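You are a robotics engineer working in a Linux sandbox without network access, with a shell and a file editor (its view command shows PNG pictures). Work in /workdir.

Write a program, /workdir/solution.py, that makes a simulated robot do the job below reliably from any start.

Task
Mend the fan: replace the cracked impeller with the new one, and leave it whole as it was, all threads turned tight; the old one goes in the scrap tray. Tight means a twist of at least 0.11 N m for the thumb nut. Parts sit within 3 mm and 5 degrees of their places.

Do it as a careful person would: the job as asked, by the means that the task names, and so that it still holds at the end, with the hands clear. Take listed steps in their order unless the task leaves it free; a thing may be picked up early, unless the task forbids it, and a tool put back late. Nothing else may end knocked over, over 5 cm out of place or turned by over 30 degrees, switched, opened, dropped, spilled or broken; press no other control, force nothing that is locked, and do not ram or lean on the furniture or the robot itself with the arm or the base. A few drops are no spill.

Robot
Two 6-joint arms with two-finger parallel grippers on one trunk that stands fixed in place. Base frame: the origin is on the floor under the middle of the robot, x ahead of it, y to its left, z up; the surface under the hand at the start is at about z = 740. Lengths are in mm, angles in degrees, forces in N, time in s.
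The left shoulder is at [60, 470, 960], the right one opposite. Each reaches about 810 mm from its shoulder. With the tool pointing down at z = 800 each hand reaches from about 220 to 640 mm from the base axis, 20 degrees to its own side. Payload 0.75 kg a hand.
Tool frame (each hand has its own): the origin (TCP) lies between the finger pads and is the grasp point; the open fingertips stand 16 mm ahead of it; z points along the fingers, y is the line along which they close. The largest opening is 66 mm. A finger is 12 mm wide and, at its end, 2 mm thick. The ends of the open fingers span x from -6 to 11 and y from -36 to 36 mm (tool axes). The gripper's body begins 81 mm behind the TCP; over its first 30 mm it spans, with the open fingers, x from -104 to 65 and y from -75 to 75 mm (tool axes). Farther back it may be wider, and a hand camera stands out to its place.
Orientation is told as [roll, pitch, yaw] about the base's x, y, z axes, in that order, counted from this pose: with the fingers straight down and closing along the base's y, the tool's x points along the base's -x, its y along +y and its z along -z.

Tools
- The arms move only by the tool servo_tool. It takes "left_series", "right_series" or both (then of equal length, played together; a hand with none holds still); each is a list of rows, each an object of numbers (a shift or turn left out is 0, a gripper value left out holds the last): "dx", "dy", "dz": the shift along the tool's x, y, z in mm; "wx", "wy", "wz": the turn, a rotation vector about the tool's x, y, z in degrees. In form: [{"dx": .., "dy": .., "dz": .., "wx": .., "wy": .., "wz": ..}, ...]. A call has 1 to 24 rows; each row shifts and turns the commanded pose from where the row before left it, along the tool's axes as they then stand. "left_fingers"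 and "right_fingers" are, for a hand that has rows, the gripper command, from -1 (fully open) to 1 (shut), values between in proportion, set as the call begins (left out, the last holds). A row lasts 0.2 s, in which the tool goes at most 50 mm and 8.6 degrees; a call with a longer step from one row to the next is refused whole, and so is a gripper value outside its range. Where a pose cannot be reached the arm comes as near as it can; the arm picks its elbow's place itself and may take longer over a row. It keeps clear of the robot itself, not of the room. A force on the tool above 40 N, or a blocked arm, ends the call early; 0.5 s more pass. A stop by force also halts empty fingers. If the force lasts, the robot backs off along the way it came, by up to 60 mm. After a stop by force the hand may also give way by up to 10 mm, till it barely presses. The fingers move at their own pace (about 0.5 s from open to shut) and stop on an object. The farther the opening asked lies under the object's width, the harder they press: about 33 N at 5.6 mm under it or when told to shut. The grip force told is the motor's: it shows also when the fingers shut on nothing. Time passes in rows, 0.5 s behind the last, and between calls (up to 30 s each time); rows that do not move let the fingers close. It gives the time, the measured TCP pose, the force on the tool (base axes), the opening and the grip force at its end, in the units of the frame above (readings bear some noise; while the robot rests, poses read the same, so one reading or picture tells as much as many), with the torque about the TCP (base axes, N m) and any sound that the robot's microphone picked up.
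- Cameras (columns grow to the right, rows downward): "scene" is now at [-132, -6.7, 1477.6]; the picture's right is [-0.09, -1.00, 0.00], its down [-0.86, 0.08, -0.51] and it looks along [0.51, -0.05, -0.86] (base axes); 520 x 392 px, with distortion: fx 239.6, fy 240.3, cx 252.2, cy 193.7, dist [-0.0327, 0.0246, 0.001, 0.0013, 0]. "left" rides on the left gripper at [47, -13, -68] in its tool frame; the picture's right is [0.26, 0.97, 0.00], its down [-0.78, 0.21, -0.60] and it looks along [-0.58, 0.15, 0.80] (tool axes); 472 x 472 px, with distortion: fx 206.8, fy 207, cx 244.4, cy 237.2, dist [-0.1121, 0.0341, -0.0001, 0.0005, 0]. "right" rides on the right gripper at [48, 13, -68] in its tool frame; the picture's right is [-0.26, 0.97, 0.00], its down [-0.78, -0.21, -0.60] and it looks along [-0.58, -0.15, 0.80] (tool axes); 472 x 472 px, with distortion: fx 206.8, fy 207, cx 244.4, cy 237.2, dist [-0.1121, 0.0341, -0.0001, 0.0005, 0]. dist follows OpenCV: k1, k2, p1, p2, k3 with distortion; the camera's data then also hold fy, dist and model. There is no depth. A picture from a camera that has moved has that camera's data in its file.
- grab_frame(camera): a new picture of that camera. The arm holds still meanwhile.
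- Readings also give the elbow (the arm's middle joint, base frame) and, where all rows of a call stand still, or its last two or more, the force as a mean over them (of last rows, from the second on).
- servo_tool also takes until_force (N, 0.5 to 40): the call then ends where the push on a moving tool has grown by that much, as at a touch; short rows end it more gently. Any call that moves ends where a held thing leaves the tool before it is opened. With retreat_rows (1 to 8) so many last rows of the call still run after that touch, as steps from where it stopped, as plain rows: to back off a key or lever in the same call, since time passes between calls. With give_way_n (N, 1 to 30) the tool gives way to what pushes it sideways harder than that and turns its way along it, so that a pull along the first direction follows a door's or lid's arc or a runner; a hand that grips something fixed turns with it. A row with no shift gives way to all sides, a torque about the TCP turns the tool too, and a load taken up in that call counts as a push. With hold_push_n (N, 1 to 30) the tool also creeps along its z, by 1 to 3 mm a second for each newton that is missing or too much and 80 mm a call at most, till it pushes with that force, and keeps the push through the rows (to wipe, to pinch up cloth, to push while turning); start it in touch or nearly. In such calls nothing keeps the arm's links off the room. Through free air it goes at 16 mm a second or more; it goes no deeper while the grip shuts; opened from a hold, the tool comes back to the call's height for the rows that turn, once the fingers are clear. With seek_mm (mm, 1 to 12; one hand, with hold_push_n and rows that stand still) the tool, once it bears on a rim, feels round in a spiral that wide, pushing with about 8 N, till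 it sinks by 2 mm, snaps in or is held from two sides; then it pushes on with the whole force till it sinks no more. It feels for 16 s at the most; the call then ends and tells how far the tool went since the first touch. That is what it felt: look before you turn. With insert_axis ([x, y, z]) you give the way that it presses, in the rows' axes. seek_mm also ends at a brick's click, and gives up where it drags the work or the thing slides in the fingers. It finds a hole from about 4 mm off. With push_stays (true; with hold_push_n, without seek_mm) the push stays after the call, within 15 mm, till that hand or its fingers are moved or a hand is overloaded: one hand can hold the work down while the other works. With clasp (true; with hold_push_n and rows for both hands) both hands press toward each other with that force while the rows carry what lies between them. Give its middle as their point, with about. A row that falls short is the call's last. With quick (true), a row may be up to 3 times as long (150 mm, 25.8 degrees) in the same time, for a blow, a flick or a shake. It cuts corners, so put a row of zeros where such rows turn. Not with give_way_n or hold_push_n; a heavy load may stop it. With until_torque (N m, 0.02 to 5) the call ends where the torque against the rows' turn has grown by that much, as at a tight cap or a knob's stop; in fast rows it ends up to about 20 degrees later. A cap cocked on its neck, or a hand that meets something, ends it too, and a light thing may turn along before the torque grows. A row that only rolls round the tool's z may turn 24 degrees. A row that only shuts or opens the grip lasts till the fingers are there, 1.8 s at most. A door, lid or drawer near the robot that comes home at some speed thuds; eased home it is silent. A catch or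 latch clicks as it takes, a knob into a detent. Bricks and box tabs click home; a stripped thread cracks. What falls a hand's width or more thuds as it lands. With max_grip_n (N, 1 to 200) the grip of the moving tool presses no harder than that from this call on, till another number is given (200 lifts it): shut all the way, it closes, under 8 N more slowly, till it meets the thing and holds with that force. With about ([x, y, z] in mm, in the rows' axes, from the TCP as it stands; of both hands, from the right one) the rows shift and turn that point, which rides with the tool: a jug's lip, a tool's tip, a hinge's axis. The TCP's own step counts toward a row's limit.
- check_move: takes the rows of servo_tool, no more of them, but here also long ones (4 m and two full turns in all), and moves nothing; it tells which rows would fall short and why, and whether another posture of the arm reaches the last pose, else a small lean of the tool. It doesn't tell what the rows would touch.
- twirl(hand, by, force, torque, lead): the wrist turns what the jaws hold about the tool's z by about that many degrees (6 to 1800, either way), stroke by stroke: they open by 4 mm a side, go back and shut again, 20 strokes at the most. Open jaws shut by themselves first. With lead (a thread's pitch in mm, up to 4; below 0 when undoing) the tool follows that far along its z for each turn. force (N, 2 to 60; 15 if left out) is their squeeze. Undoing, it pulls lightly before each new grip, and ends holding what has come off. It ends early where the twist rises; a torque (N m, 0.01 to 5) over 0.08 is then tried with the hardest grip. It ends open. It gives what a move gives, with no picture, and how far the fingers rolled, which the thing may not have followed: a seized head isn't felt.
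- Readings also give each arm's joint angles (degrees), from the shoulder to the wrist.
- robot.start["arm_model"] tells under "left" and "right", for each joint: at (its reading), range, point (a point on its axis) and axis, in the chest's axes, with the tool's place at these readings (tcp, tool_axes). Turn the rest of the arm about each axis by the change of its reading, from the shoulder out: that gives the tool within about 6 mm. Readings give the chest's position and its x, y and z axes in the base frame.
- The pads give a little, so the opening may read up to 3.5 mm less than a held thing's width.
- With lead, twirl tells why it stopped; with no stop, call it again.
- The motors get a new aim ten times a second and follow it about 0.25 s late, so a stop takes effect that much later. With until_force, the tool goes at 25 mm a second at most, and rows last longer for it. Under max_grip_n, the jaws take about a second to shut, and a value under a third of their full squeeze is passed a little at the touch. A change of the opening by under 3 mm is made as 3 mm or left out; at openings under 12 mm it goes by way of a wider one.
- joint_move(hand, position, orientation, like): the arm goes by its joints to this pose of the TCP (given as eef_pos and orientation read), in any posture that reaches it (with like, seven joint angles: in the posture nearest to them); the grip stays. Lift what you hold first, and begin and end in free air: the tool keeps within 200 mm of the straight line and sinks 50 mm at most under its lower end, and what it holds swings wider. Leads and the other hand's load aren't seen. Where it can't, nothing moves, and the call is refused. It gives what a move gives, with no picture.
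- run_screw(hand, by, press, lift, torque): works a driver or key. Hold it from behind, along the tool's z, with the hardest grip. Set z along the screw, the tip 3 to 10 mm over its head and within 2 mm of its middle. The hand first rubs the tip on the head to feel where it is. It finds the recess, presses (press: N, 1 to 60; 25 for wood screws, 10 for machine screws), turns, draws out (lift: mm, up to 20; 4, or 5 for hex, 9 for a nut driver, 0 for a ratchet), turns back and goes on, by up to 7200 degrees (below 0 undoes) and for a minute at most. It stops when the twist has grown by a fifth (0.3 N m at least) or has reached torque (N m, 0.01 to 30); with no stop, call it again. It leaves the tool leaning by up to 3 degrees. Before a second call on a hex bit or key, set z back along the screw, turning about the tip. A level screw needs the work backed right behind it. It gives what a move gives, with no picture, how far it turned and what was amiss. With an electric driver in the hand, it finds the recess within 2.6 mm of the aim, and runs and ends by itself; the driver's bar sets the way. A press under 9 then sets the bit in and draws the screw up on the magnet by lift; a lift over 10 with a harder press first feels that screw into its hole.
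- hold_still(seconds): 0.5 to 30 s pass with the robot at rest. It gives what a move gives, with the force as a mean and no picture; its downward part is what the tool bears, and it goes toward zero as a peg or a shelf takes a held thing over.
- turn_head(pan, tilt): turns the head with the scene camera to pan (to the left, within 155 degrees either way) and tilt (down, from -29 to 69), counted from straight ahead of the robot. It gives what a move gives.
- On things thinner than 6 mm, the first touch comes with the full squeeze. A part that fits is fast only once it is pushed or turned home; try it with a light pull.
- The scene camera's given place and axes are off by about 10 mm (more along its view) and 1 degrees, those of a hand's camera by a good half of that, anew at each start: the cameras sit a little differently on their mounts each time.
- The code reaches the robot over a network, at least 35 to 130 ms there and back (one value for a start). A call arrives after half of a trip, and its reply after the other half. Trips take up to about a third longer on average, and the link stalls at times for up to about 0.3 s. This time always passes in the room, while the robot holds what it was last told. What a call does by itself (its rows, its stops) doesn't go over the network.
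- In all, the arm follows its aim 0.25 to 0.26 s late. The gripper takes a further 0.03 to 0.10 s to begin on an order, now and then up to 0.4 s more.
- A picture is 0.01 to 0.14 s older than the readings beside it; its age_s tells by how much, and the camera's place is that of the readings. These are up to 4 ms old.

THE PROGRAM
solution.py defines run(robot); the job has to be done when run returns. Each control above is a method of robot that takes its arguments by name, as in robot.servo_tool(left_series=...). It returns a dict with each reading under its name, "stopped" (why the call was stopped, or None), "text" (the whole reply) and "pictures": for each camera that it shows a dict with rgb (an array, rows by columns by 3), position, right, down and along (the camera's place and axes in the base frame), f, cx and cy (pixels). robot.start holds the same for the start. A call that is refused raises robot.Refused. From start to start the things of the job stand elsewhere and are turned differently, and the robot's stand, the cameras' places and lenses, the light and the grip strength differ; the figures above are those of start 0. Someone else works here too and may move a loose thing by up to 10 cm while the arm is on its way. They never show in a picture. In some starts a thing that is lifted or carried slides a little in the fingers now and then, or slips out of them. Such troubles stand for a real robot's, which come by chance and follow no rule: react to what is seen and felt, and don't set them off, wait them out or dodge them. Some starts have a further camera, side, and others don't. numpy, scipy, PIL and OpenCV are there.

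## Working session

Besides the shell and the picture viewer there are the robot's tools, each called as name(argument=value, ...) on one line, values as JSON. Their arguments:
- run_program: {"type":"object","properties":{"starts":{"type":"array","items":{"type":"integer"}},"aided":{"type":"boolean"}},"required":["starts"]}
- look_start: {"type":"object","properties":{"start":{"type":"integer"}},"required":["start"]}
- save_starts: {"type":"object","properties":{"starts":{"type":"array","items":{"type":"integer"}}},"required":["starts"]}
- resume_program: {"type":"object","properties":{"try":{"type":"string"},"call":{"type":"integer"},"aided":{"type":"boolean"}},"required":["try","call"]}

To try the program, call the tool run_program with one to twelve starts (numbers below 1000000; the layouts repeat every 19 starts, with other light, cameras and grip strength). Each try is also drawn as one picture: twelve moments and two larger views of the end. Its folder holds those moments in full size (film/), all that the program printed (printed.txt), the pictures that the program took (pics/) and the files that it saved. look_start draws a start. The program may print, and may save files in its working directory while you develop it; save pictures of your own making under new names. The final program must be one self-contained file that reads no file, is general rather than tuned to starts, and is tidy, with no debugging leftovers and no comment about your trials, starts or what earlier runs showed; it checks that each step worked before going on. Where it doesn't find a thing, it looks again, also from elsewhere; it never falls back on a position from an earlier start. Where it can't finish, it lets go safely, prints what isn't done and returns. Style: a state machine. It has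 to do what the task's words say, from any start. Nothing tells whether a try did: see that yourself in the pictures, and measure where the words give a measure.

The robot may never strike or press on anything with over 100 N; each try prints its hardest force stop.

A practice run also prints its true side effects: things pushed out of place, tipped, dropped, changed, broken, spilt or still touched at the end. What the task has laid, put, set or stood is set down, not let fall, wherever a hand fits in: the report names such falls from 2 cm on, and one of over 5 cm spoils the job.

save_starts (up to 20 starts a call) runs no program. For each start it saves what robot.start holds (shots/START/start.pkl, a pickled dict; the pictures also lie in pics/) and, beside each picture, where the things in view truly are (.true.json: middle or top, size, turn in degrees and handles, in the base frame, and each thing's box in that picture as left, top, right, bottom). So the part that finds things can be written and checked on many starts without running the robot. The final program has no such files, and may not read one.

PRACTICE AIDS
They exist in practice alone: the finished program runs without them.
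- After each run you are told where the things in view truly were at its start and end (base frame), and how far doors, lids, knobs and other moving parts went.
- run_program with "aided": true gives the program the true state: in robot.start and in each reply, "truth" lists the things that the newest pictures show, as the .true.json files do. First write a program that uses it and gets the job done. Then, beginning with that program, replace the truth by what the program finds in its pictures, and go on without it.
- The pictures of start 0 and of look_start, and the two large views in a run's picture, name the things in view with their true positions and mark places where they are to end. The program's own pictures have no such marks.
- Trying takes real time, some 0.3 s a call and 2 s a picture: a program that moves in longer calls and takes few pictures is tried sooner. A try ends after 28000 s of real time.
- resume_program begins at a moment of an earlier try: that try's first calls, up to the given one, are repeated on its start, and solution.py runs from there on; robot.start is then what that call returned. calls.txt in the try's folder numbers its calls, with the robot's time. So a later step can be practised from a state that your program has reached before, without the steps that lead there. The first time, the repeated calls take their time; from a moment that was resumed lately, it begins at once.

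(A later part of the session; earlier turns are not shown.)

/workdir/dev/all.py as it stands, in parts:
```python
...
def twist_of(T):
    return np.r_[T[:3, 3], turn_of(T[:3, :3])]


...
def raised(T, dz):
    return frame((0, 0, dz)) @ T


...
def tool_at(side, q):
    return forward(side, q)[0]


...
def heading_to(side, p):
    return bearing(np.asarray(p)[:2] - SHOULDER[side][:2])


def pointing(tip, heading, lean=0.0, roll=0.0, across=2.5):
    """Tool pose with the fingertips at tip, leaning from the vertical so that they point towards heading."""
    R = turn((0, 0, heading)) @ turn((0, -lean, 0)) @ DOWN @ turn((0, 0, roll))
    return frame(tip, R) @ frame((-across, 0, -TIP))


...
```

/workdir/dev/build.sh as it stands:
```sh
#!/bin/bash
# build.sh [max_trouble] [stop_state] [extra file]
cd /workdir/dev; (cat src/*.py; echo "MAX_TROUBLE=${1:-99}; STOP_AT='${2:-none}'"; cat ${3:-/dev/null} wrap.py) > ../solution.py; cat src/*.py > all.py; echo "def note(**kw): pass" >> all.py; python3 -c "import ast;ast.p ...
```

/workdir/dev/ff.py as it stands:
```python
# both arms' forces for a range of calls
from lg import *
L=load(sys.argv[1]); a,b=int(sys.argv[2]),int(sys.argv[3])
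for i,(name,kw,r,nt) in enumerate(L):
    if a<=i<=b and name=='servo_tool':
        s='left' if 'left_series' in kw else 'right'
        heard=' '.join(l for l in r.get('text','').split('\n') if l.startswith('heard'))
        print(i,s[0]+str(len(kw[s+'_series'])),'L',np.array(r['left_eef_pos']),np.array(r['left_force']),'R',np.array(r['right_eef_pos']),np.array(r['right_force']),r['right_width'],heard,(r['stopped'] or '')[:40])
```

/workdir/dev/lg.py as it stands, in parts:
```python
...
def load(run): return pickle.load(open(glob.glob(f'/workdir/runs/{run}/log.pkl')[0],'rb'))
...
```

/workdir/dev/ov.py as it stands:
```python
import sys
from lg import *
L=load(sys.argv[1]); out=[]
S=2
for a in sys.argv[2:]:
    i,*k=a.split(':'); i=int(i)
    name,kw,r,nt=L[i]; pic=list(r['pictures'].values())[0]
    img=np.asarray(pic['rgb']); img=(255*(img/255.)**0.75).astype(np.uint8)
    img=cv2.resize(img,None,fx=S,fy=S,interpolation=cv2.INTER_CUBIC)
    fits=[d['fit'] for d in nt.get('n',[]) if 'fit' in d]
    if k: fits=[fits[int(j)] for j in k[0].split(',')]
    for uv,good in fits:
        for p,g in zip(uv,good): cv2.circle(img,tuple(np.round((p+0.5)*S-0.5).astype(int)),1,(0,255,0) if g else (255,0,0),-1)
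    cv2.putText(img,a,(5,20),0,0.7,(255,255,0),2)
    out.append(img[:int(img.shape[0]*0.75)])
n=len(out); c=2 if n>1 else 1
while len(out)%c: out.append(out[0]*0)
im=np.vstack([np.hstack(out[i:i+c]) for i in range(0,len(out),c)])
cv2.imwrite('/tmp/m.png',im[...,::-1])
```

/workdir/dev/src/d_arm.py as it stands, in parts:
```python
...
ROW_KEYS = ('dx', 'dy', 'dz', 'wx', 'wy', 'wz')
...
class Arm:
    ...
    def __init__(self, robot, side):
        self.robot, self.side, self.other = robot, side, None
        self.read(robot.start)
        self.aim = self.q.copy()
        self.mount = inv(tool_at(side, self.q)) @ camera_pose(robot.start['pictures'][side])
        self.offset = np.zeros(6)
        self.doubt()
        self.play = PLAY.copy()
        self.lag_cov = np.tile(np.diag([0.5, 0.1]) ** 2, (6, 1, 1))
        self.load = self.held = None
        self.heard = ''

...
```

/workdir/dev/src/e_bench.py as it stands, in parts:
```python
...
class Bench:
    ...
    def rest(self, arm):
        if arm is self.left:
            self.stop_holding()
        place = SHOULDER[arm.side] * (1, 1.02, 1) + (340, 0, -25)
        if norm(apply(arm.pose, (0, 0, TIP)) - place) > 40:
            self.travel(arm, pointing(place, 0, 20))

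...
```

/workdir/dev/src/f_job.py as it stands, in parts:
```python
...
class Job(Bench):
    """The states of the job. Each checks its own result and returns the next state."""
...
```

```bash
cd /workdir/dev && python3 lg.py 021_start71 336 350 a "new imp" | cut -c1-260; python3 lg.py 021_start71 440 460 a nut | cut -c1-260; python3 - <<'E'
from lg import *
L=load('021_start71')
for i in (344,454): print(L[i][2]['text'][:700]); print()
E
```

```text
336 r4 [ 597.  -370.   809.9] F[2.8 0.  0.2] w45.9    eller:597,-374,756,y81,t0
337 R share=0.84 obj=(590.5 -368.1 740.0 y-4.0) eller:597,-374,756,y81,t0
338 r7 F[ 0.4 -0.5 -0.1] w45.9 goal=(592.9 -367.7 793.5 y-169.1) pose=(592.3 -366.4 792.0 y-169.1)   eller:597,-374,756,y81,t0
339 r6 F[-0.8 -0.5 -0.1] w45.9 goal=(592.9 -367.7 786.0 y-169.1) pose=(592.9 -368.5 783.5 y-169.1)   eller:597,-374,756,y81,t0
340 r6 F[ 0.7  0.2 -0.2] w45.9 goal=(592.9 -367.7 780.0 y-169.1) pose=(594.2 -366.5 780.8 y-168.9)   eller:597,-374,756,y81,t0
341 r6 F[0.  0.5 0. ] w45.9 goal=(592.9 -367.7 777.5 y-169.1) pose=(593.3 -368.1 777.2 y-169.2)   eller:597,-374,756,y81,t0
342 R share=0.78 obj=(590.6 -368.4 740.0 y-4.0) eller:597,-374,756,y81,t0
343 r4 [ 598.7 -372.   777.7] F[-1.1 -0.4  0.2] w23.1    eller:597,-374,756,y80,t0
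344 r9 [ 600.4 -371.7  793.1] F[ 4.2  0.4 -0.1] w0.0 resync=(right [ 1.2  2.9  2.9 -0.4  0.8  0.1]) resync=(left [-1.  -0.1 -0.3  0.1 -0.3  0.1]) trouble=stopped in row 8 (right hand): the held thing left the tool  stopped in row 8 (right hand): the held thing
345 r3 [ 601.5 -372.5  794. ] F[-1.8 -0.7  0.1] w0.0    eller:596,-375,756,y77,t0
346 r4 [ 602.3 -373.4  794.3] F[ 0.8 -0.1  0.2] w18.2    eller:596,-375,756,y77,t0
347 r3 [ 603.3 -374.3  795. ] F[-0.1  0.   0.5] w18.2    eller:596,-375,756,y77,t0
348 r10 F[1.6 0.7 0.7] w18.2 goal=(596.9 -370.0 829.1 y-169.1) pose=(598.3 -372.8 828.3 y-168.8) state=fit_new   eller:596,-375,756,y77,t0
349 r8 F[ 1.   0.9 -0.4] w18.2 goal=(594.7 -367.2 857.5 y-169.1) pose=(593.3 -367.0 855.8 y-168.8)   eller:596,-375,756,y77,t0
350 r4 [ 599.8 -372.1  856.9] F[ 0.4  0.2 -0.6] w65.7    eller:596,-375,756,y77,t0
440 r7 F[-1.8 -3.  -0.5] w22.8 goal=(389.6 -85.8 821.8 y16.1) pose=(388.5 -88.2 822.1 y15.7)   b nut:388,-92,809,y73,t1
441 r6 F[ 2.1  3.5 -0.7] w22.8 goal=(389.6 -85.8 821.8 y16.1) pose=(389.2 -87.0 820.0 y15.7)   b nut:388,-91,807,y73,t1
442 r6 F[ 2.9  2.7 -1. ] w22.8 goal=(389.6 -85.8 821.8 y16.1) pose=(388.9 -86.7 819.3 y15.9)   b nut:388,-90,806,y73,t1
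443 r6 F[ 0.5  0.7 -0.8] w22.8 goal=(389.6 -85.8 821.8 y16.1) pose=(390.0 -86.5 820.8 y16.3)   b nut:389,-90,808,y74,t1
444 R gauge=(1.00 [-0.2 -0.1 -0.2  0.1  0.2  0. ]) share=0.97 obj=(387.7 -85.9 740.0 y-20.3) b nut:389,-90,808,y74,t1
445 r6 F[-0.8 -2.5 -0.6] w22.8 goal=(389.8 -85.7 819.5 y16.3) pose=(390.5 -85.7 820.6 y16.3)   b nut:390,-89,808,y74,t1
446 r6 F[-0.9 -2.  -0.9] w22.8 goal=(389.8 -85.7 819.5 y16.3) pose=(388.1 -86.5 817.8 y16.3)   b nut:388,-90,805,y74,t1
447 r6 F[ 0.2 -0.1 -0.6] w22.8 goal=(389.8 -85.7 819.5 y16.3) pose=(391.0 -86.6 818.5 y16.0)   b nut:390,-90,806,y73,t1
448 r6 F[-0.5 -0.3 -1. ] w22.8 goal=(389.8 -85.7 819.5 y16.3) pose=(388.8 -86.5 818.0 y16.2)   b nut:388,-90,805,y74,t0
449 r6 F[ 1.   0.1 -0.7] w22.8 goal=(389.8 -85.7 819.5 y16.3) pose=(388.8 -86.0 819.3 y16.4)   b nut:388,-89,807,y74,t1
450 r6 F[-2.9 -2.7 -1.1] w22.8 goal=(389.8 -85.7 819.5 y16.3) pose=(389.1 -85.6 819.6 y16.4)   b nut:388,-89,807,y74,t1
451 r6 F[1.9 2.6 0.6] w22.8 goal=(389.8 -85.7 819.5 y16.3) pose=(389.5 -85.9 819.7 y16.4)   b nut:389,-89,807,y74,t1
452 r6 F[ 0.3 -0.6 -0.2] w22.8 goal=(389.8 -85.7 818.2 y16.4) pose=(389.1 -86.5 818.7 y16.4)   b nut:388,-90,806,y74,t1
453 r6 F[ 0.1  1.1 -0.2] w22.8 goal=(389.8 -85.7 816.7 y16.4) pose=(389.6 -86.1 818.3 y16.4)   b nut:389,-89,806,y74,t0
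454 r6 [391.7 -83.6 814.7] F[0.5 0.3 0.2] w0.0 resync=(right [-0.3 -0.7  0.9  0.2  0.2 -0. ]) resync=(left [ 32.3  13.6 -17.5  -1.7   4.6  -0.3]) trouble=stopped in row 5 (right hand): the held thing left the tool  stopped in row 5 (right hand): the held thing
455 r3 [391.9 -83.4 814.6] F[ 1.6  2.9 -0.3] w0.0    b nut:349,-70,775,y16,t115
456 r4 [391.6 -83.3 814.6] F[-1.3 -0.6 -0.2] w18.2    b nut:349,-70,775,y16,t115
457 r3 [391.7 -83.3 814.6] F[-1.  -1.   0.8] w18.2    b nut:349,-70,775,y16,t115
458 r10 F[ 2.5  3.6 -0.2] w18.2 goal=(389.7 -85.1 849.4 y16.5) pose=(389.5 -85.4 846.2 y16.6)   b nut:349,-70,775,y16,t115
459 l3 [342.1  -5.  764.1] F[ 1.4 -0.5 -0.8] w0.0    b nut:349,-70,775,y16,t115
460 l12 F[ 0.9 -1.  -1.6] w0.0 goal=(321.5 20.5 813.3 y-36.0) pose=(321.4 21.5 814.0 y-36.3) state=do_up_nut   b nut:349,-70,775,y16,t115
time: 656.8
left_eef_pos: [399.2, 474.7, 955.7]
left_orientation: [-3.3, -20.5, 2.0]
left_force: [-0.4, -0.3, -0.6]
left_torque: [0.03, 0.0, 0.03]
left_width: 66.0
left_grip_force: 0.1
left_joint angles: [-3.0, -12.0, 0.0, 126.3, 5.1, 45.4, -4.5]
left_elbow: [56.1, 470.0, 1265.8]
right_eef_pos: [600.4, -371.7, 793.1]
right_orientation: [-4.7, -0.6, 15.4]
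right_force: [4.2, 0.4, -0.1]
right_torque: [-0.07, 0.1, 0.01]
right_width: 0.0
right_grip_force: 23.4
right_joint angles: [12.0, 50.2, 0.0, 62.2, -5.0, 66.8, -1.5]
right_elbow: [323.0, -414.0, 1106.0]
right joints allow a turn about the tool's z of: [170.0, -170.0]
chest position: [-0.1, 0.0, 960.0]
chest axes: [[1.0, 0.0, 0.0], [0.0, 1.0, 

time: 863.7
left_eef_pos: [342.2, -5.0, 763.9]
left_orientation: [13.7, 29.9, 146.7]
left_force: [-2.4, 4.6, 5.2]
left_torque: [-0.09, -0.08, 0.02]
left_width: 0.0
left_grip_force: 25.6
left_joint angles: [59.2, 40.2, 0.0, 96.6, 0.5, 10.6, -158.3]
left_elbow: [181.9, 264.9, 1150.9]
right_eef_pos: [391.7, -83.6, 814.7]
right_orientation: [2.8, 2.3, -158.0]
right_force: [0.5, 0.3, 0.2]
right_torque: [-0.08, 0.1, 0.0]
right_width: 0.0
right_grip_force: 23.1
right_joint angles: [50.7, 40.3, 0.0, 76.6, -4.0, 62.4, -149.4]
right_elbow: [212.2, -283.8, 1150.1]
right joints allow a turn about the tool's z of: [320.0, -20.0]
chest position: [-0.2, 0.1, 960.0]
chest axes: [[1.0, 0.0, 0.0001], [0.0, 1.
```

```bash
cd /workdir/dev && python3 lg.py 021_start71 460 540 n nut | cut -c1-200 | head -30; ls ../runs/021_start71/pics | tail -22 | tr '\n' ' '; cat mont.py
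```

```text
460 l12 F[ 0.9 -1.  -1.6] w0.0 state=do_up_nut   b nut:349,-70,775,y16,t115
466 L share=1.00 obj=(390.1 -87.4 740.0 y-20.8) b nut:349,-70,775,y16,t115
483 R spot=(thumb nut 0.05 (292.0 -3.0 740.0 y0.0)) b nut:349,-70,775,y16,t115
485 R spot=(thumb nut 0.06 (292.0 -3.0 740.0 y0.0)) b nut:349,-70,775,y16,t115
487 R spot=(thumb nut 0.00 (388.0 -237.0 740.0 y0.0)) b nut:349,-70,775,y17,t115
496 S spot=(thumb nut 0.62 (613.0 -639.0 740.0 y0.0)) b nut:350,-71,775,y17,t115
499 R spot=(thumb nut 0.00 None) b nut:350,-71,775,y17,t115
500 r6 F[ 6.4 -1.5  0.5] w65.7 resync=(right [ 7.7  2.4  9.8 -0.2  1.9 -0.2])   b nut:350,-71,775,y17,t115
501 R spot=(thumb nut 0.00 None) b nut:350,-71,775,y17,t115
503 R spot=(thumb nut 0.00 None) trouble=the thumb nut was not found state=do_up_nut b nut:350,-71,775,y17,t115
507 L share=0.99 obj=(390.2 -87.9 740.0 y-20.8) b nut:350,-71,775,y17,t115
521 R spot=(thumb nut 0.00 None) b nut:350,-70,775,y17,t115
523 R spot=(thumb nut 0.00 None) b nut:350,-70,775,y17,t115
525 R spot=(thumb nut 0.00 None) b nut:350,-71,775,y17,t115
533 S spot=(thumb nut 0.63 (616.0 -645.0 740.0 y0.0)) b nut:350,-71,775,y17,t115
536 R spot=(thumb nut 0.00 None) b nut:350,-71,775,y17,t115
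538 R spot=(thumb nut 0.00 None) b nut:350,-71,775,y17,t115
540 R spot=(thumb nut 0.00 None) trouble=the thumb nut was not found b nut:350,-71,775,y17,t115
553_right.json 553_right.png 555_right.json 555_right.png 557_right.json 557_right.png 561_left.json 561_left.png 576_right.json 576_right.png 578_right.json 578_right.png 580_right.json 580_right.png 588_scene.json 588_scene.png 591_right.json 591_right.png 593_right.json 593_right.png 595_right.json 595_right.png import sys, cv2, numpy as np, os
def mont(files,out,cols=3,scale=1.0,rot=False,crop=None,gamma=1.0):
    ims=[]
    for f in files:
        im=cv2.imread(f)
        if crop: im=im[crop[1]:crop[3],crop[0]:crop[2]]
        if rot: im=im[::-1,::-1]
        im=cv2.resize(im,None,fx=scale,fy=scale,interpolation=cv2.INTER_CUBIC)
        if gamma!=1: im=(255*(im/255.)**gamma).astype(np.uint8)
        im=np.ascontiguousarray(im)
        cv2.putText(im,'/'.join(f.split('/')[-3::2])[-26:-4],(3,14),0,0.45,(0,255,255),1)
        ims.append(im)
    H=max(i.shape[0] for i in ims);W=max(i.shape[1] for i in ims)
    rows=(len(ims)+cols-1)//cols
    M=np.zeros((rows*H,cols*W,3),np.uint8)
    for k,im in enumerate(ims): M[k//cols*H:k//cols*H+im.shape[0],k%cols*W:k%cols*W+im.shape[1]]=im
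    cv2.imwrite(out,M)
if __name__=='__main__':
    import argparse
    a=argparse.ArgumentParser();a.add_argument('files',nargs='+');a.add_argument('-o',default='/tmp/m.png');a.add_argument('-c',type=int,default=3);a.add_argument('-s',type=float,default=1);a.add_argument('-r',action='store_true');a.add_argument('--crop',type=int,nargs=4);a.add_argument('-g',type=float,default=1)
    a=a.parse_args();mont(a.files,a.o,a.c,a.s,a.r,a.crop,a.g)
```

```bash
cd /workdir/dev && cat > pp.py <<'E'
# pictures of a run by call number -> /tmp/m.png
from lg import *
L=load(sys.argv[1]); S=float(sys.argv[2]); ims=[]
for a in sys.argv[3:]:
    if ':' in a and not a.split(':')[0].isdigit(): L=load(a.split(':')[0]); a=a.split(':')[1]
    img=np.asarray(list(L[int(a)][2]['pictures'].values())[0]['rgb']); img=(255*(img/255.)**0.75).astype(np.uint8)
    img=cv2.resize(img[:392,:472],None,fx=S,fy=S,interpolation=cv2.INTER_CUBIC); cv2.putText(img,a,(5,20),0,0.7,(255,255,0),2); ims.append(img)
c=min(len(ims),2 if S>1.4 else 3)
while len(ims)%c: ims.append(ims[0]*0)
cv2.imwrite('/tmp/m.png',np.vstack([np.hstack(ims[i:i+c]) for i in range(0,len(ims),c)])[...,::-1])
E
python3 pp.py 021_start71 1.7 466 483 485 487
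```

```text
(no output)
```

View /tmp/m.png

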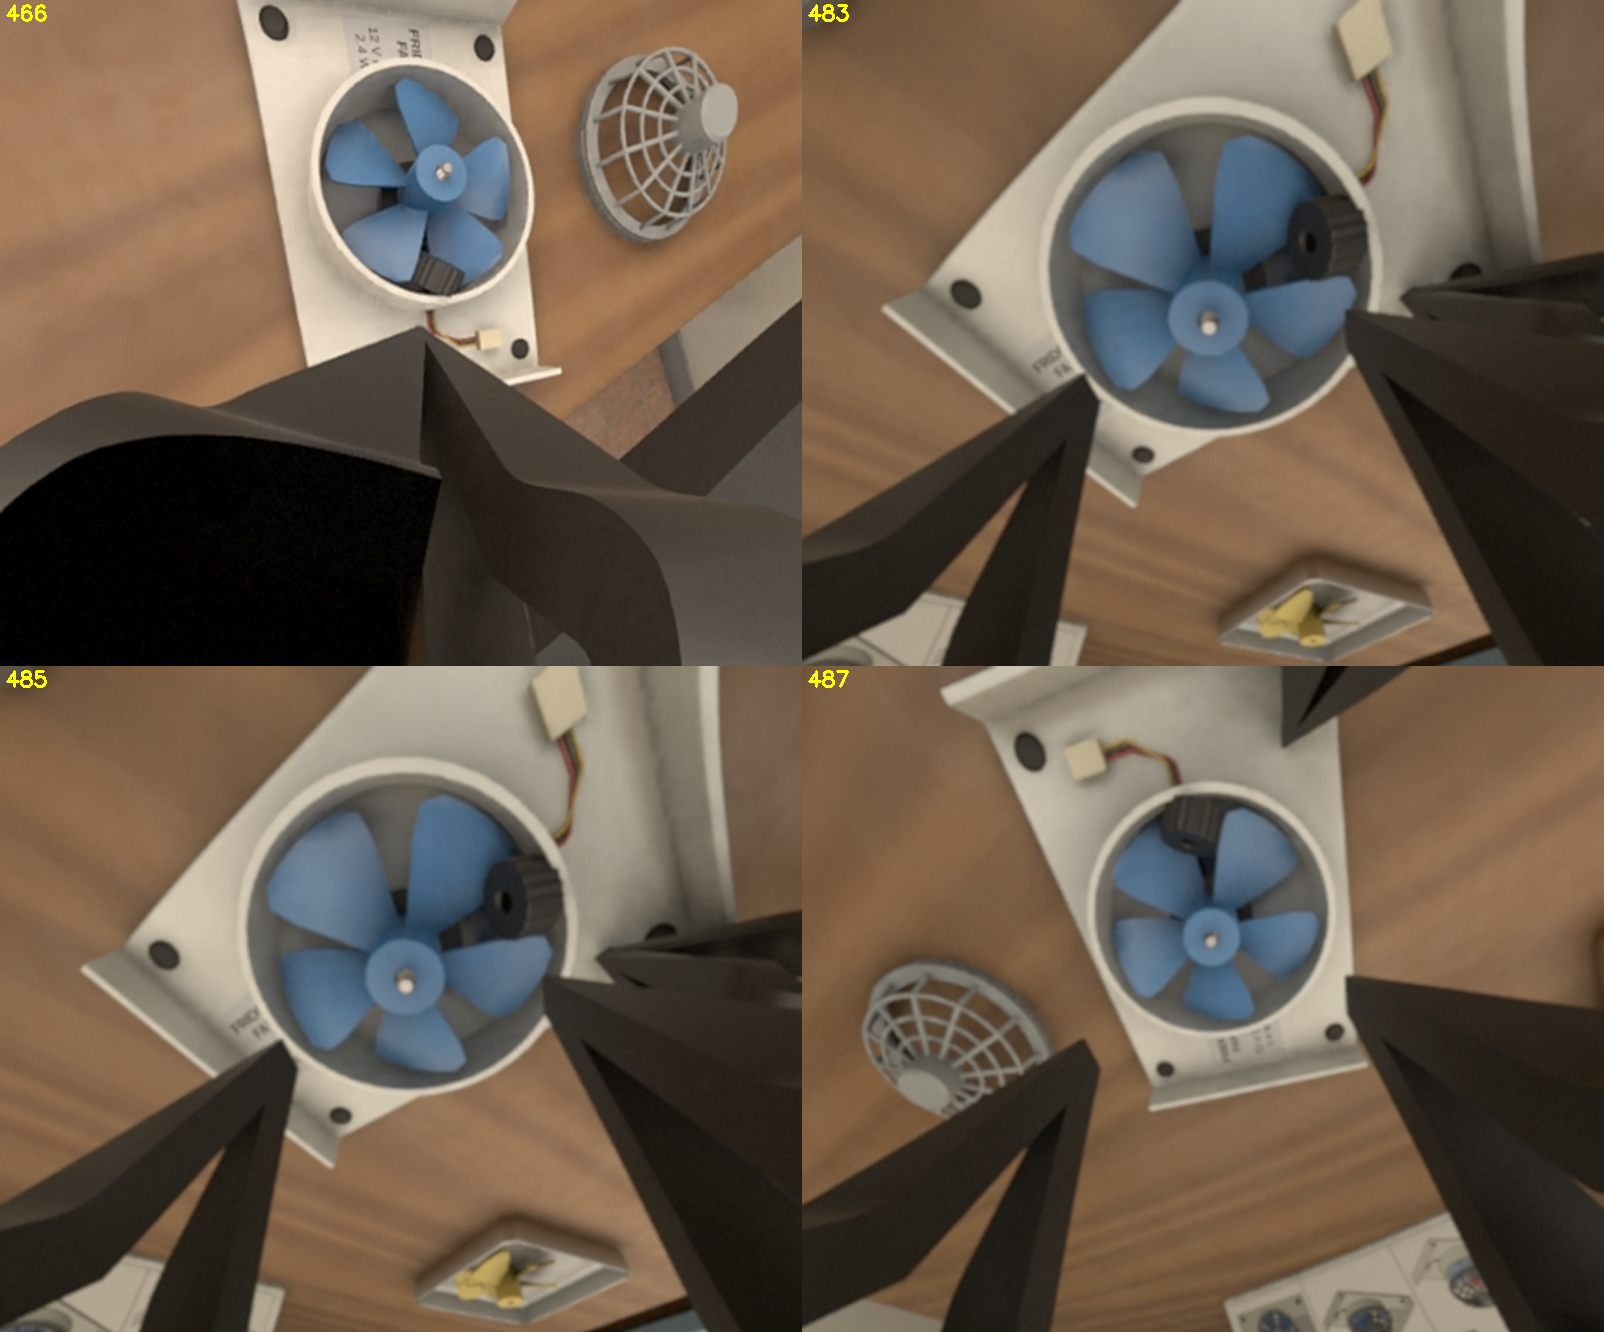

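```bash
cd /workdir/dev && python3 lg.py 021_start39 100 112 a | cut -c1-200; python3 lg.py 021_start42 106 119 a | cut -c1-200; python3 ff.py 021_start43 314 348 | cut -c1-160 | sed -n '1,8p;24,40p'; python3 lg.py 021_start43 346 348 a | cut -c1-260; python3 lg.py 021_start51 352 366 a nut | cut -c1-200; python3 - <<'E'
from lg import *
L=load('021_start51')
print([l for l in L[364][2]['text'].split('\n') if 'meet' in l])
E
python3 ov.py 021_start53 449:1 460:1 498:1 575:1
```

```text
100 r10 F[-0.1  0.3 -0.3] w48.4 goal=(411.7 -434.3 833.7 y101.8) pose=(411.7 -433.1 833.4 y101.8) state=undo_nut   
101 l3 [376.7  -2.4 760.4] F[-1.8  2.4  2.1] w0.0    
102 l8 F[ 1.5 -2.3 -1.5] w0.0 goal=(368.7 -1.8 775.7 y-33.1) pose=(368.1 -1.3 771.6 y-33.4)   
103 l9 F[ 2.  -2.7 -1. ] w0.0 goal=(344.6 14.8 773.1 y-34.4) pose=(345.9 13.9 773.0 y-34.6)   
104 l6 F[ 0.6  0.2 -0.4] w0.0 goal=(348.6 8.3 769.3 y-34.4) pose=(348.3 8.1 769.3 y-34.6)   
105 l6 F[-0.7  0.1  0. ] w0.0 goal=(348.6 8.3 766.3 y-34.4) pose=(348.8 6.8 768.6 y-34.3)   
106 l6 F[-1.   0.5  2.7] w0.0 goal=(348.6 8.3 763.3 y-34.4) pose=(349.0 6.0 768.5 y-34.3)   
107 l6 F[ 0.8 -0.4  1.3] w0.0 goal=(348.6 8.3 763.3 y-34.4) pose=(350.0 5.7 768.6 y-33.8)   
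108 l6 F[0.  0.2 2. ] w0.0 goal=(348.6 8.3 763.3 y-34.4) pose=(349.9 5.8 768.4 y-34.2) trouble=the left hand does not bear on the plate   
109 r3 [ 418.3 -436.3  832.8] F[ 0.9  0.  -0.3] w48.4    
110 r4 [ 418.3 -436.4  832.9] F[-0.5  0.3 -0.5] w65.9    
111 r3 [ 418.4 -436.4  832.9] F[0.4 0.6 0. ] w65.9    
112 r10 F[ 0.5  0.3 -0.5] w65.9 goal=(412.1 -433.9 868.9 y101.3) pose=(412.4 -433.3 868.6 y101.0)   
106 r10 F[-1.6 -0.8 -0.8] w48.4 goal=(383.6 -300.6 834.4 y125.1) pose=(383.6 -300.0 835.5 y125.3) state=undo_nut   
107 l3 [364.    3.6 756.5] F[-1.5  2.9  1.5] w0.0    
108 l8 F[ 1.  -2.3 -1.2] w0.0 goal=(361.8 3.3 777.7 y-33.1) pose=(361.1 2.9 774.0 y-33.6)   
109 l8 F[0.2 0.6 0.4] w0.0 goal=(341.2 15.1 773.1 y-34.7) pose=(340.8 15.5 774.4 y-34.5)   
110 l6 F[ 0.1 -2.2  0.4] w0.0 goal=(345.3 8.6 769.3 y-34.7) pose=(345.4 7.0 770.2 y-34.6)   
111 l6 F[-0.5 -0.7  0.5] w0.0 goal=(345.3 8.6 769.3 y-34.7) pose=(344.9 7.2 770.2 y-34.6)   
112 l6 F[0.6 0.9 0.6] w0.0 goal=(345.3 8.6 769.3 y-34.7) pose=(344.8 7.3 770.2 y-35.2)   
113 l6 F[-0.8  1.2  0.8] w0.0 goal=(345.3 8.6 767.2 y-34.7) pose=(344.9 7.3 770.2 y-35.0)   
114 l6 F[-0.8  0.2  1.7] w0.0 goal=(345.3 8.6 767.2 y-34.7) pose=(345.2 7.1 770.2 y-34.8)   
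115 l6 F[-0.1  1.1  1. ] w0.0 goal=(345.3 8.6 767.2 y-34.7) pose=(345.1 6.9 770.1 y-34.7)   
116 l6 F[0.8 0.8 2.8] w0.0 goal=(345.3 8.6 764.2 y-34.7) pose=(346.3 5.8 769.4 y-34.5)   
117 l6 F[-1.1 -0.9  3.8] w0.0 goal=(345.3 8.6 764.2 y-34.7) pose=(346.0 5.7 769.5 y-34.8)   
118 l6 F[-1.3  1.1  3.4] w0.0 goal=(345.3 8.6 764.2 y-34.7) pose=(345.5 5.2 769.4 y-35.3) trouble=the left hand does not bear on the plate   
119 r3 [ 383.1 -304.   835. ] F[-0.1 -0.2 -0.5] w48.4    
314 l6 L [353.4  17.7 761.5] [ 0.2 -0.6  0.3] R [ 392.1 -478.3  949.1] [ 0.5 -0.3  0.1] 42.6  
315 l6 L [353.6  16.8 761.3] [0.9 0.  2.6] R [ 392.1 -478.3  949.1] [0.4 0.6 1. ] 42.6  
316 l6 L [353.4  16.8 761.3] [-0.3  0.6  3.4] R [ 392.1 -478.3  949.1] [-0.3 -0.3 -0.8] 42.6  
317 l6 L [353.5  16.8 761.3] [ 0.6 -0.6  3.2] R [ 392.1 -478.3  949.1] [ 0.4 -0.4  0.8] 42.6  
318 l3 L [353.4  16.7 761.3] [ 0.3 -0.7 13.2] R [ 392.1 -478.3  949.1] [ 0.3 -0.6 -0.4] 42.6  
319 l3 L [353.4  16.8 761.1] [ 2.4 -6.5 17.8] R [ 392.1 -478.3  949.1] [-0.4  0.8  0.9] 42.6  
320 l3 L [353.3  16.7 761.1] [ 0.3 -0.1 26.7] R [ 392.1 -478.3  949.1] [ 0.2  0.3 -0.1] 42.6  
321 r14 L [353.3  16.6 761.1] [-0.8  2.1 26.5] R [ 541.  -361.   871.9] [2.8 0.9 0.1] 42.6  
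340 r11 L [353.4  16.5 760.9] [-1.4  2.5 27.9] R [ 538.6 -362.4  831.7] [ 3.3  0.8 -2. ] 22.0  
341 r19 L [353.4  16.5 760.9] [-1.5  2.2 28.3] R [412.7 -62.9 834.4] [-2.4 -3.2 -1.1] 22.0  
342 r6 L [353.4  16.5 760.9] [-1.8  1.6 27.6] R [412.2 -64.6 829.7] [ 2.9  3.1 -0.5] 22.0  
344 r8 L [353.4  16.5 760.9] [-1.4  1.6 26.9] R [411.5 -65.  829.2] [1.2 1.4 0. ] 22.0  
345 r6 L [353.4  16.5 760.9] [-0.9  2.7 27.3] R [408.6 -63.6 822.1] [-2.1 -3.  -0.8] 22.0  
347 r6 L [352.4  15.5 762.4] [-0.8  0.4  0.4] R [410.  -62.3 821.6] [ 0.1 -1.2  0.5] 22.0  stopped in row 5 (left hand): the force 
348 r7 L [352.7  15.7 762.3] [-0.2  1.1  1.3] R [410.2 -64.4 832.7] [ 0.1  0.2 -1. ] 22.0  
346 R gauge=(0.74 [-0.   0.5 -2.1  0.5  0.3  0. ]) share=0.95 obj=(411.3 -59.6 740.0 y-89.5) 
347 r6 [410.  -62.3 821.6] F[ 0.1 -1.2  0.5] w22.0 resync=(right [-1.4 -2.9  1.   0.3  0.1 -0.2]) resync=(left [ 40.4  16.5 -23.8  -2.7   5.4  -0.1]) trouble=stopped in row 5 (left hand): the force on the tool passed its limit at 40 N (the readings are from af
348 r7 F[ 0.1  0.2 -1. ] w22.0 goal=(410.9 -59.8 836.2 y21.6) pose=(411.1 -61.9 831.8 y21.7)   
352 r8 F[-0.9 -1.3  0.1] w63.2 goal=(304.5 -186.1 839.5 y-130.7) pose=(304.6 -186.2 839.5 y-130.7)   b nut:248,-199,747,y112,t0
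353 R spot=(thumb nut 0.89 (247.0 -192.0 740.0 y0.0)) b nut:248,-199,747,y112,t0
354 r9 F[0.3 1.  0.2] w63.2 goal=(304.6 -186.2 875.5 y-130.7) pose=(304.7 -185.8 875.8 y-130.9)   b nut:248,-199,747,y112,t0
355 r8 F[ 1.9  2.3 -0.6] w63.2 goal=(248.4 -189.9 875.5 y-123.9) pose=(249.7 -187.6 874.3 y-124.1)   b nut:248,-199,747,y112,t0
356 r8 F[-0.8 -1.7 -0.9] w63.2 goal=(248.4 -189.9 839.5 y-123.9) pose=(247.3 -191.1 838.6 y-123.8)   b nut:248,-199,747,y112,t0
357 R spot=(thumb nut 0.54 (244.0 -192.0 740.0 y0.0)) share=1.00 obj=(246.2 -193.8 740.0 y173.9) b nut:248,-199,747,y112,t0
358 r9 F[-0.4  0.  -2.6] w63.2 goal=(246.2 -193.8 791.5 y-124.0) pose=(245.6 -194.6 790.6 y-123.9)   b nut:248,-199,747,y112,t0
359 r4 [ 247.6 -196.2  789.6] F[ 0.5  0.5 -1.6] w44.8    b nut:248,-199,747,y112,t0
360 R share=1.00 obj=(246.4 -193.8 740.0 y173.9) b nut:248,-199,747,y112,t0
361 r7 F[ 0.  -0.4 -1.9] w44.8 goal=(246.4 -193.8 775.5 y-124.0) pose=(245.3 -194.1 775.7 y-123.9)   b nut:248,-199,747,y112,t0
362 r6 F[-0.9 -1.5 -1.2] w44.8 goal=(246.4 -193.8 769.7 y-124.0) pose=(246.8 -194.5 769.7 y-123.8)   b nut:248,-199,747,y112,t0
363 r6 F[ 0.1 -0.3  0.3] w44.8 goal=(246.4 -193.8 763.7 y-124.0) pose=(247.6 -192.8 766.9 y-123.9)   b nut:248,-199,747,y112,t0
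364 r6 [ 249.8 -194.2  765.4] F[1.1 0.5 2.6] w44.8 trouble=the right arm would meet the robot   b nut:248,-199,747,y112,t0
365 r3 [ 248.8 -194.9  765.4] F[ 0.3  2.9 -3. ] w44.8    b nut:248,-199,747,y112,t0
366 r4 [ 248.1 -195.6  765.3] F[ 0.6  1.3 -2.4] w63.2    b nut:248,-199,747,y112,t0
["right hand out of reach, approached as far as the arm can: row 2 (row 2: the arm would meet the robot's body; short by 5.0 mm and 1.0 degrees)"]
```

View /tmp/m.png

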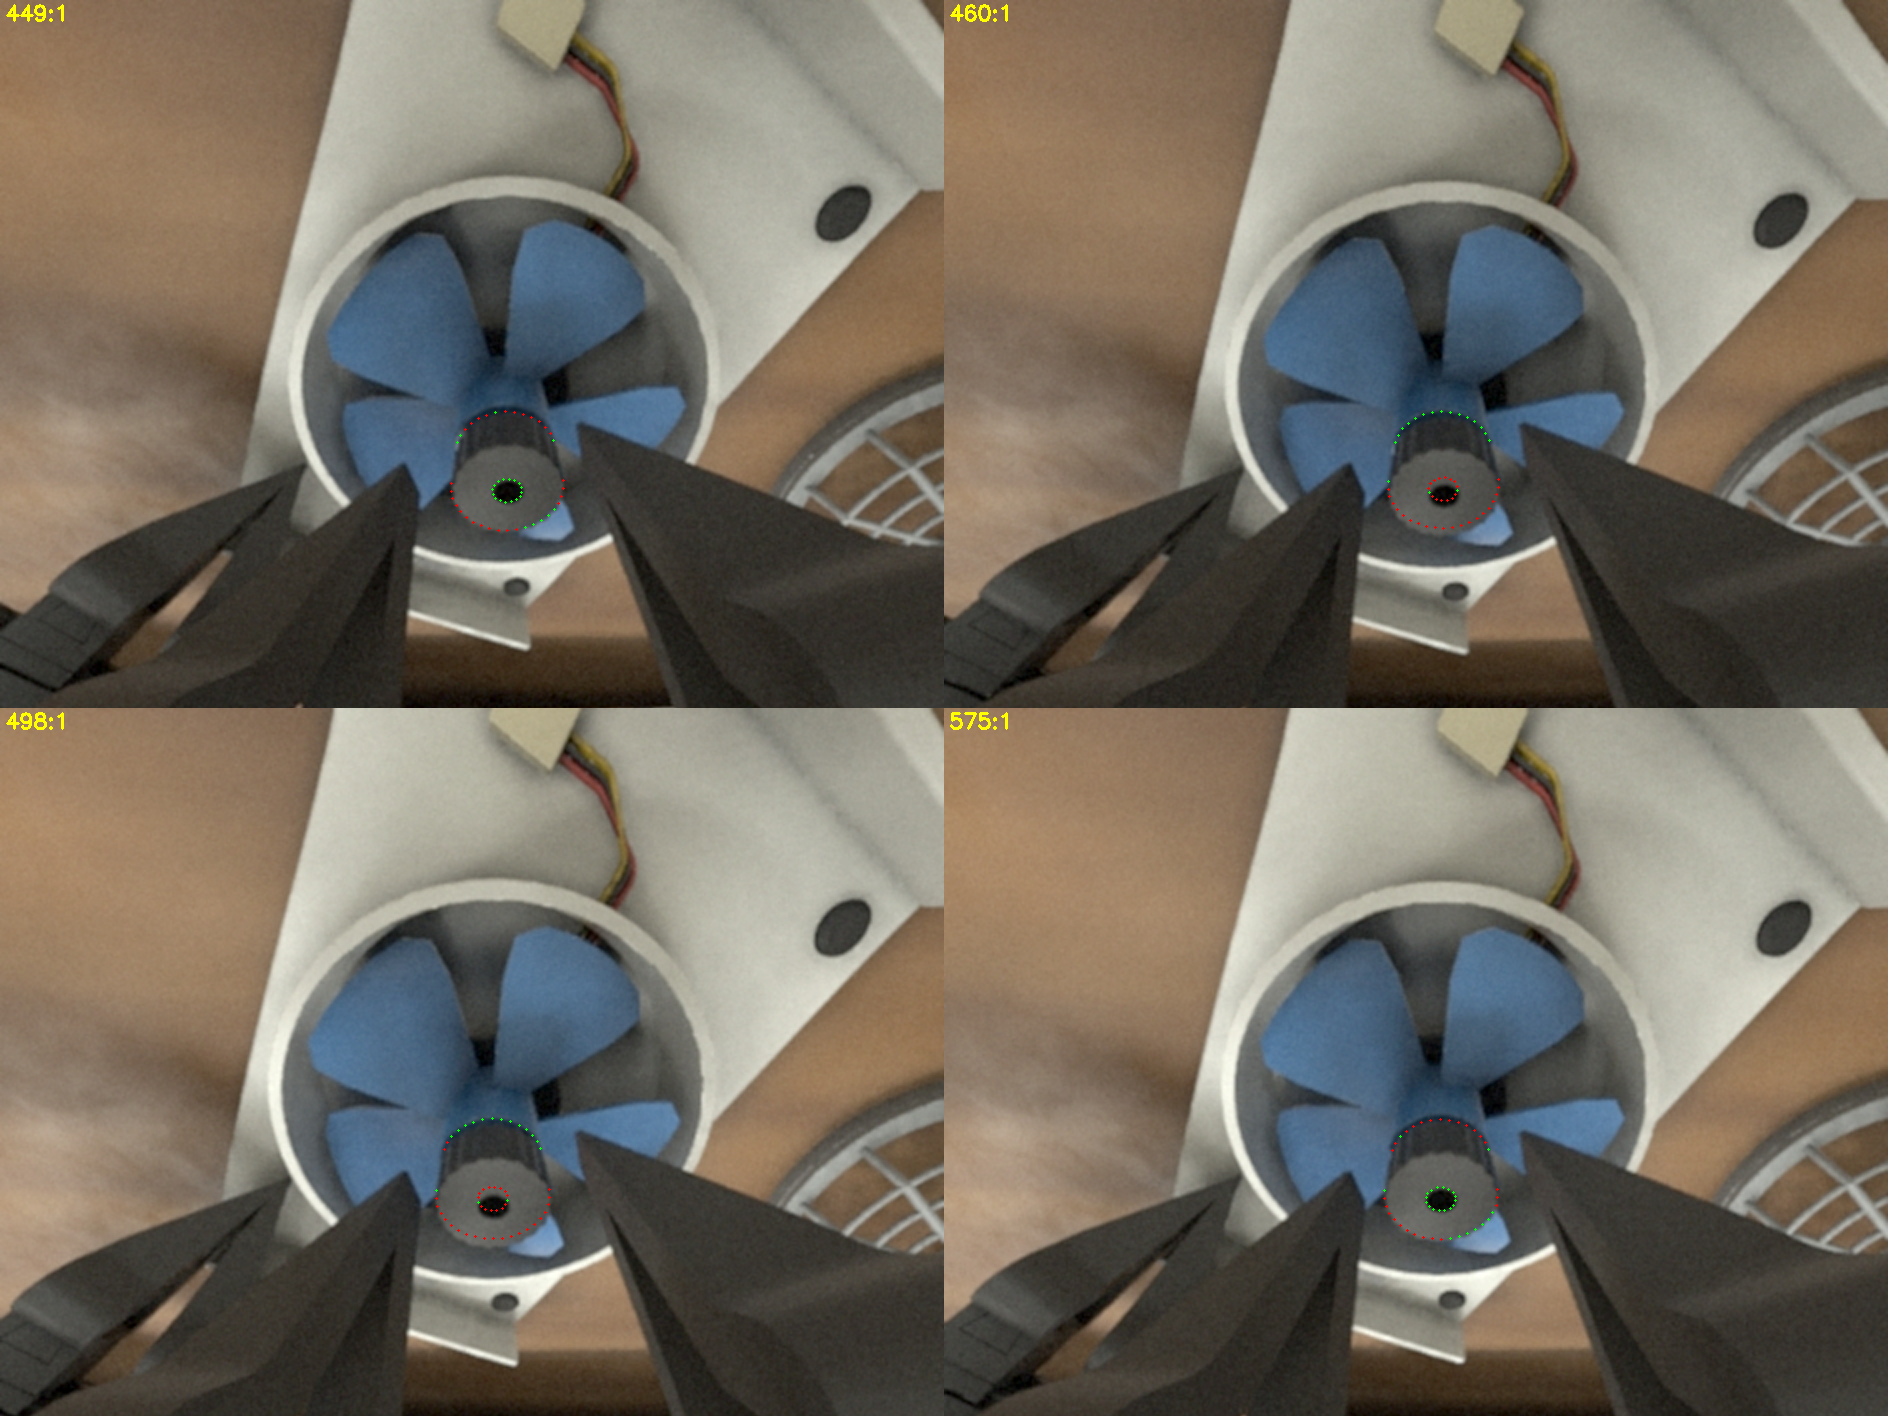

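```bash
cd /workdir/dev && python3 lg.py 021_start60 502 552 n guard housing | cut -c1-220; python3 lg.py 021_start43 344 348 a housing nut | cut -c1-100,200-400;  python3 lg.py 021_start55 474 482 a guard | cut -c1-220; python3 ov.py 021_start71 296:0; cp /tmp/m.png /tmp/a.png; python3 ov.py 021_start55 480:0; cp /tmp/m.png /tmp/b.png; python3 -c "
import cv2,numpy as np
cv2.imwrite('/tmp/m.png',np.hstack([cv2.imread('/tmp/a.png'),cv2.imread('/tmp/b.png')]))"
```

```text
502 l11 F[ 1.3 -2.1  0. ] w0.0 state=fit_guard   using:387,-53,768,y-103,t0 guard:405,-420,768,y-145,t0
510 R spot=(guard 0.78 (400.0 -420.0 740.0 y0.0)) share=0.85 obj=(400.7 -420.6 740.0 y33.2) using:387,-53,768,y-103,t0 guard:405,-420,768,y-145,t0
513 R share=0.81 obj=(401.4 -420.3 740.0 y33.2) using:387,-53,768,y-103,t0 guard:405,-420,768,y-145,t0
518 R share=0.74 obj=(401.2 -420.4 740.0 y33.3) using:387,-53,768,y-103,t0 guard:405,-420,768,y-145,t0
525 R gauge=(0.64 [ 0.3 -0.1 -0.1 -0.1 -0.   0.1]) share=1.00 obj=(382.8 -51.3 740.0 y75.0) using:387,-53,768,y-103,t0 guard:388,-54,836,y-99,t0
528 R gauge=(0.68 [ 0.  -0.  -0.   0.1  0.   0. ]) share=1.00 obj=(382.8 -51.3 740.0 y75.1) using:387,-53,768,y-103,t0 guard:387,-54,815,y-99,t0
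539 r6 F[-0.2 -0.2 -1.7] w30.4 insert=((0.00 0.00) 35.30)   using:387,-53,768,y-103,t0 guard:387,-53,803,y-99,t0
541 r3 F[ 1.3  0.6 13.7] w30.3 pushed=(13.70 33.92 )   using:387,-53,768,y-103,t0 guard:387,-53,802,y-99,t0
542 r3 F[ 1.9  3.7 19.9] w30.3 pushed=(19.90 33.90 )   using:387,-53,768,y-103,t0 guard:387,-53,802,y-99,t0
544 r3 F[ 0.6 -0.6 25.4] w30.3 pushed=(25.40 32.50 heard: snap) heard: snap  using:387,-53,768,y-103,t0 guard:387,-53,801,y-99,t0
551 R spot=(fan 0.80 (382.0 -54.0 740.0 y75.0)) share=0.98 obj=(382.8 -51.5 740.0 y75.1) state=put_fan_back using:387,-53,768,y-103,t0 guard:387,-53,801,y-99,t0
344 r8 [411.5 -65.  829.2] F[1.2 1.4 0. ] w22.0    using:409,-62,768,y-89,t0 b nut:410,-65,812,y-136
345 r6 F[-2.1 -3.  -0.8] w22.0 goal=(411.1 -59.9 822.1 y21.3) pose=(410.4 -60.7 821.3 y21.4)   using
346 R gauge=(0.74 [-0.   0.5 -2.1  0.5  0.3  0. ]) share=0.95 obj=(411.3 -59.6 740.0 y-89.5) using:4
347 r6 [410.  -62.3 821.6] F[ 0.1 -1.2  0.5] w22.0 resync=(right [-1.4 -2.9  1.   0.3  0.1 -0.2]) ren the tool passed its limit at 40 N (the readings are from after the stop)  stopped in row 5 (left hand): the force on the tool passed its limit at 40 N (the readings are from after the  using:409,-62,
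348 r7 F[ 0.1  0.2 -1. ] w22.0 goal=(410.9 -59.8 836.2 y21.6) pose=(411.1 -61.9 831.8 y21.7)   using
474 R share=0.66 obj=(591.5 -373.5 740.0 y42.4) guard:598,-369,768,y-138,t0
475 r4 [ 600.8 -366.   798.8] F[-1.   0.3 -0.4] w30.1    guard:598,-368,768,y-137,t0
476 r9 F[ 4.2  0.4 -1.3] w30.1 goal=(594.5 -372.7 815.5 y-169.5) pose=(595.9 -372.7 813.7 y-169.4)   guard:600,-368,782,y-137,t0
477 r10 F[ 5.8  2.4 -0.4] w30.1 goal=(595.9 -372.7 873.5 y-169.4) pose=(597.1 -372.2 873.1 y-169.4)   guard:601,-368,842,y-137,t0
478 r20 F[2.2 1.3 0. ] w30.1 goal=(420.4 -58.8 873.5 y-130.8) pose=(421.1 -58.0 873.6 y-130.6)   guard:424,-58,842,y-99,t1
479 r6 F[-0.9 -1.5 -1. ] w30.1 goal=(420.4 -58.8 871.5 y-130.8) pose=(422.5 -59.4 871.1 y-130.9)   guard:425,-59,840,y-99,t1
480 R gauge=(0.41 [-0.2  0.8 -4.5 -0.2 -0.2 -0.7]) trouble=the guard does not sit in the fingers as it should guard:425,-59,840,y-99,t1
481 r15 F[-0.1 -0.2 -1.1] w30.1 goal=(402.6 -288.6 873.6 y-151.5) pose=(404.8 -288.5 874.9 y-151.7)   guard:408,-287,844,y-120,t1
482 r11 F[-0.9 -0.1 -0.4] w30.1 goal=(402.6 -288.6 813.5 y-151.5) pose=(400.6 -289.3 813.2 y-151.7)   guard:403,-289,782,y-120,t1
```

View /tmp/m.png

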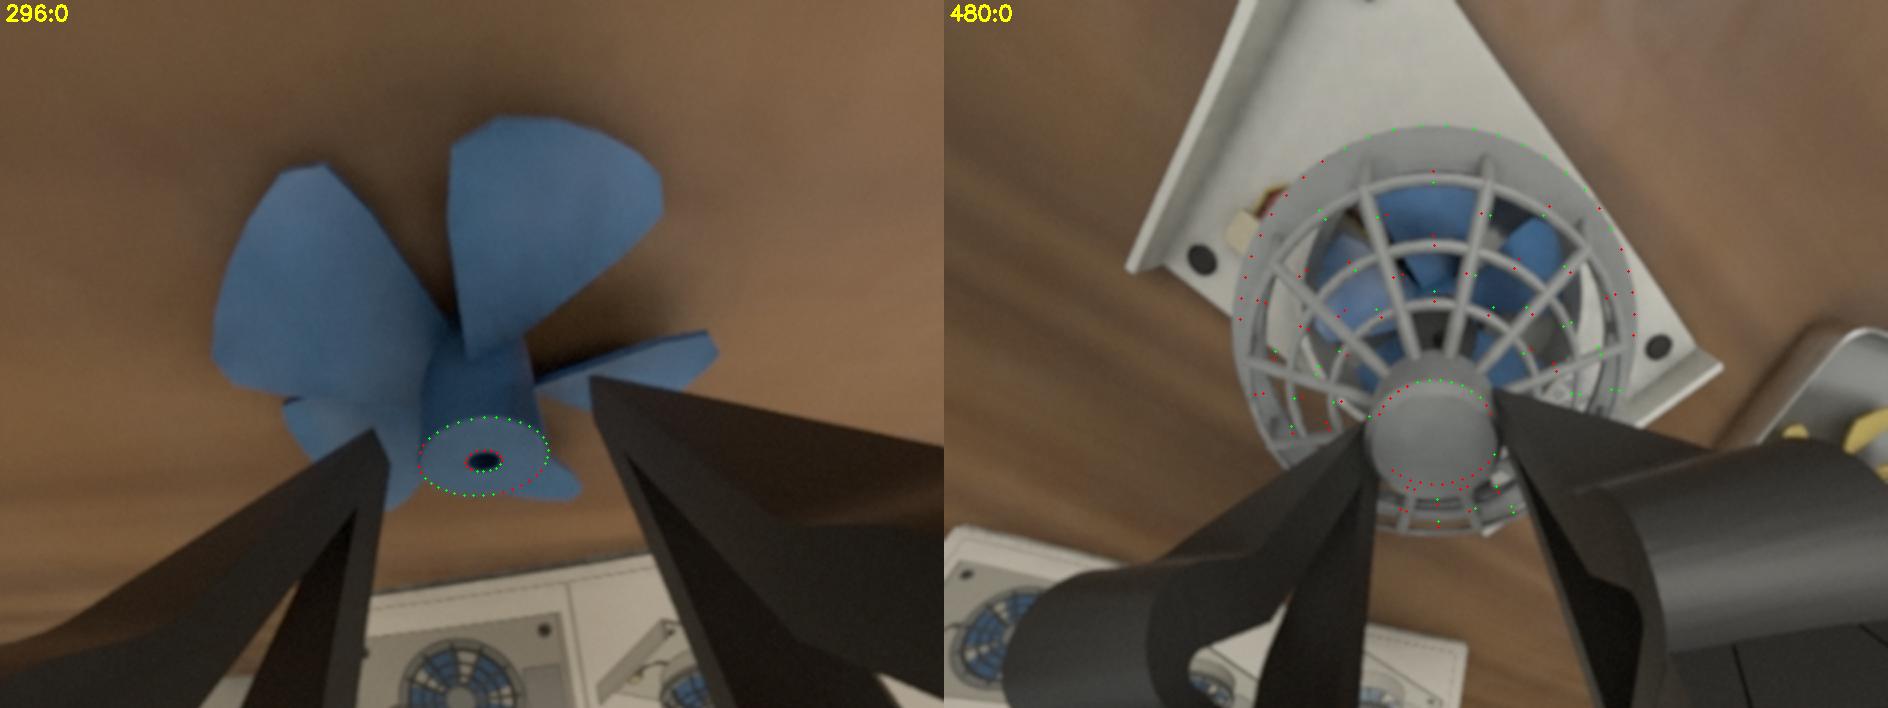

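```bash
cd /workdir/dev && cat > /tmp/x.py <<'E'
def probe(self):
    arm=self.right; self.rest(self.left); self.rest(arm)
    first=True
    for lean in (0,-15):
      for y in (-100,-200,-300,-400,-500):
        out=[]
        for sw in (-90,-45,0,45,90,180):
            lo=None
            for x in range(310,190,-10):
                tip=np.array([x,y,744.]); T=pointing(tip,heading_to('right',tip),lean,sw)
                P=[tool_at('right',arm.aim),raised(T,100),T]
                rows=[dict(zip(ROW_KEYS,map(float,twist_of(inv(a)@b)))) for a,b in zip(P,P[1:])]
                r=self.robot.check_move(right_series=rows)
                if first: print({k:v for k,v in r.items() if k not in('truth','pictures')}); first=False
                if 'meet' in r['text'] or 'short' in r['text'].replace('fall short',''):
                    last=r['text']; break
                lo=x
            out.append(lo)
        print(lean,y,out)
    print(last)
Job.look_around=probe
E
./build.sh 1 none /tmp/x.py
```

```text
(no output)
```

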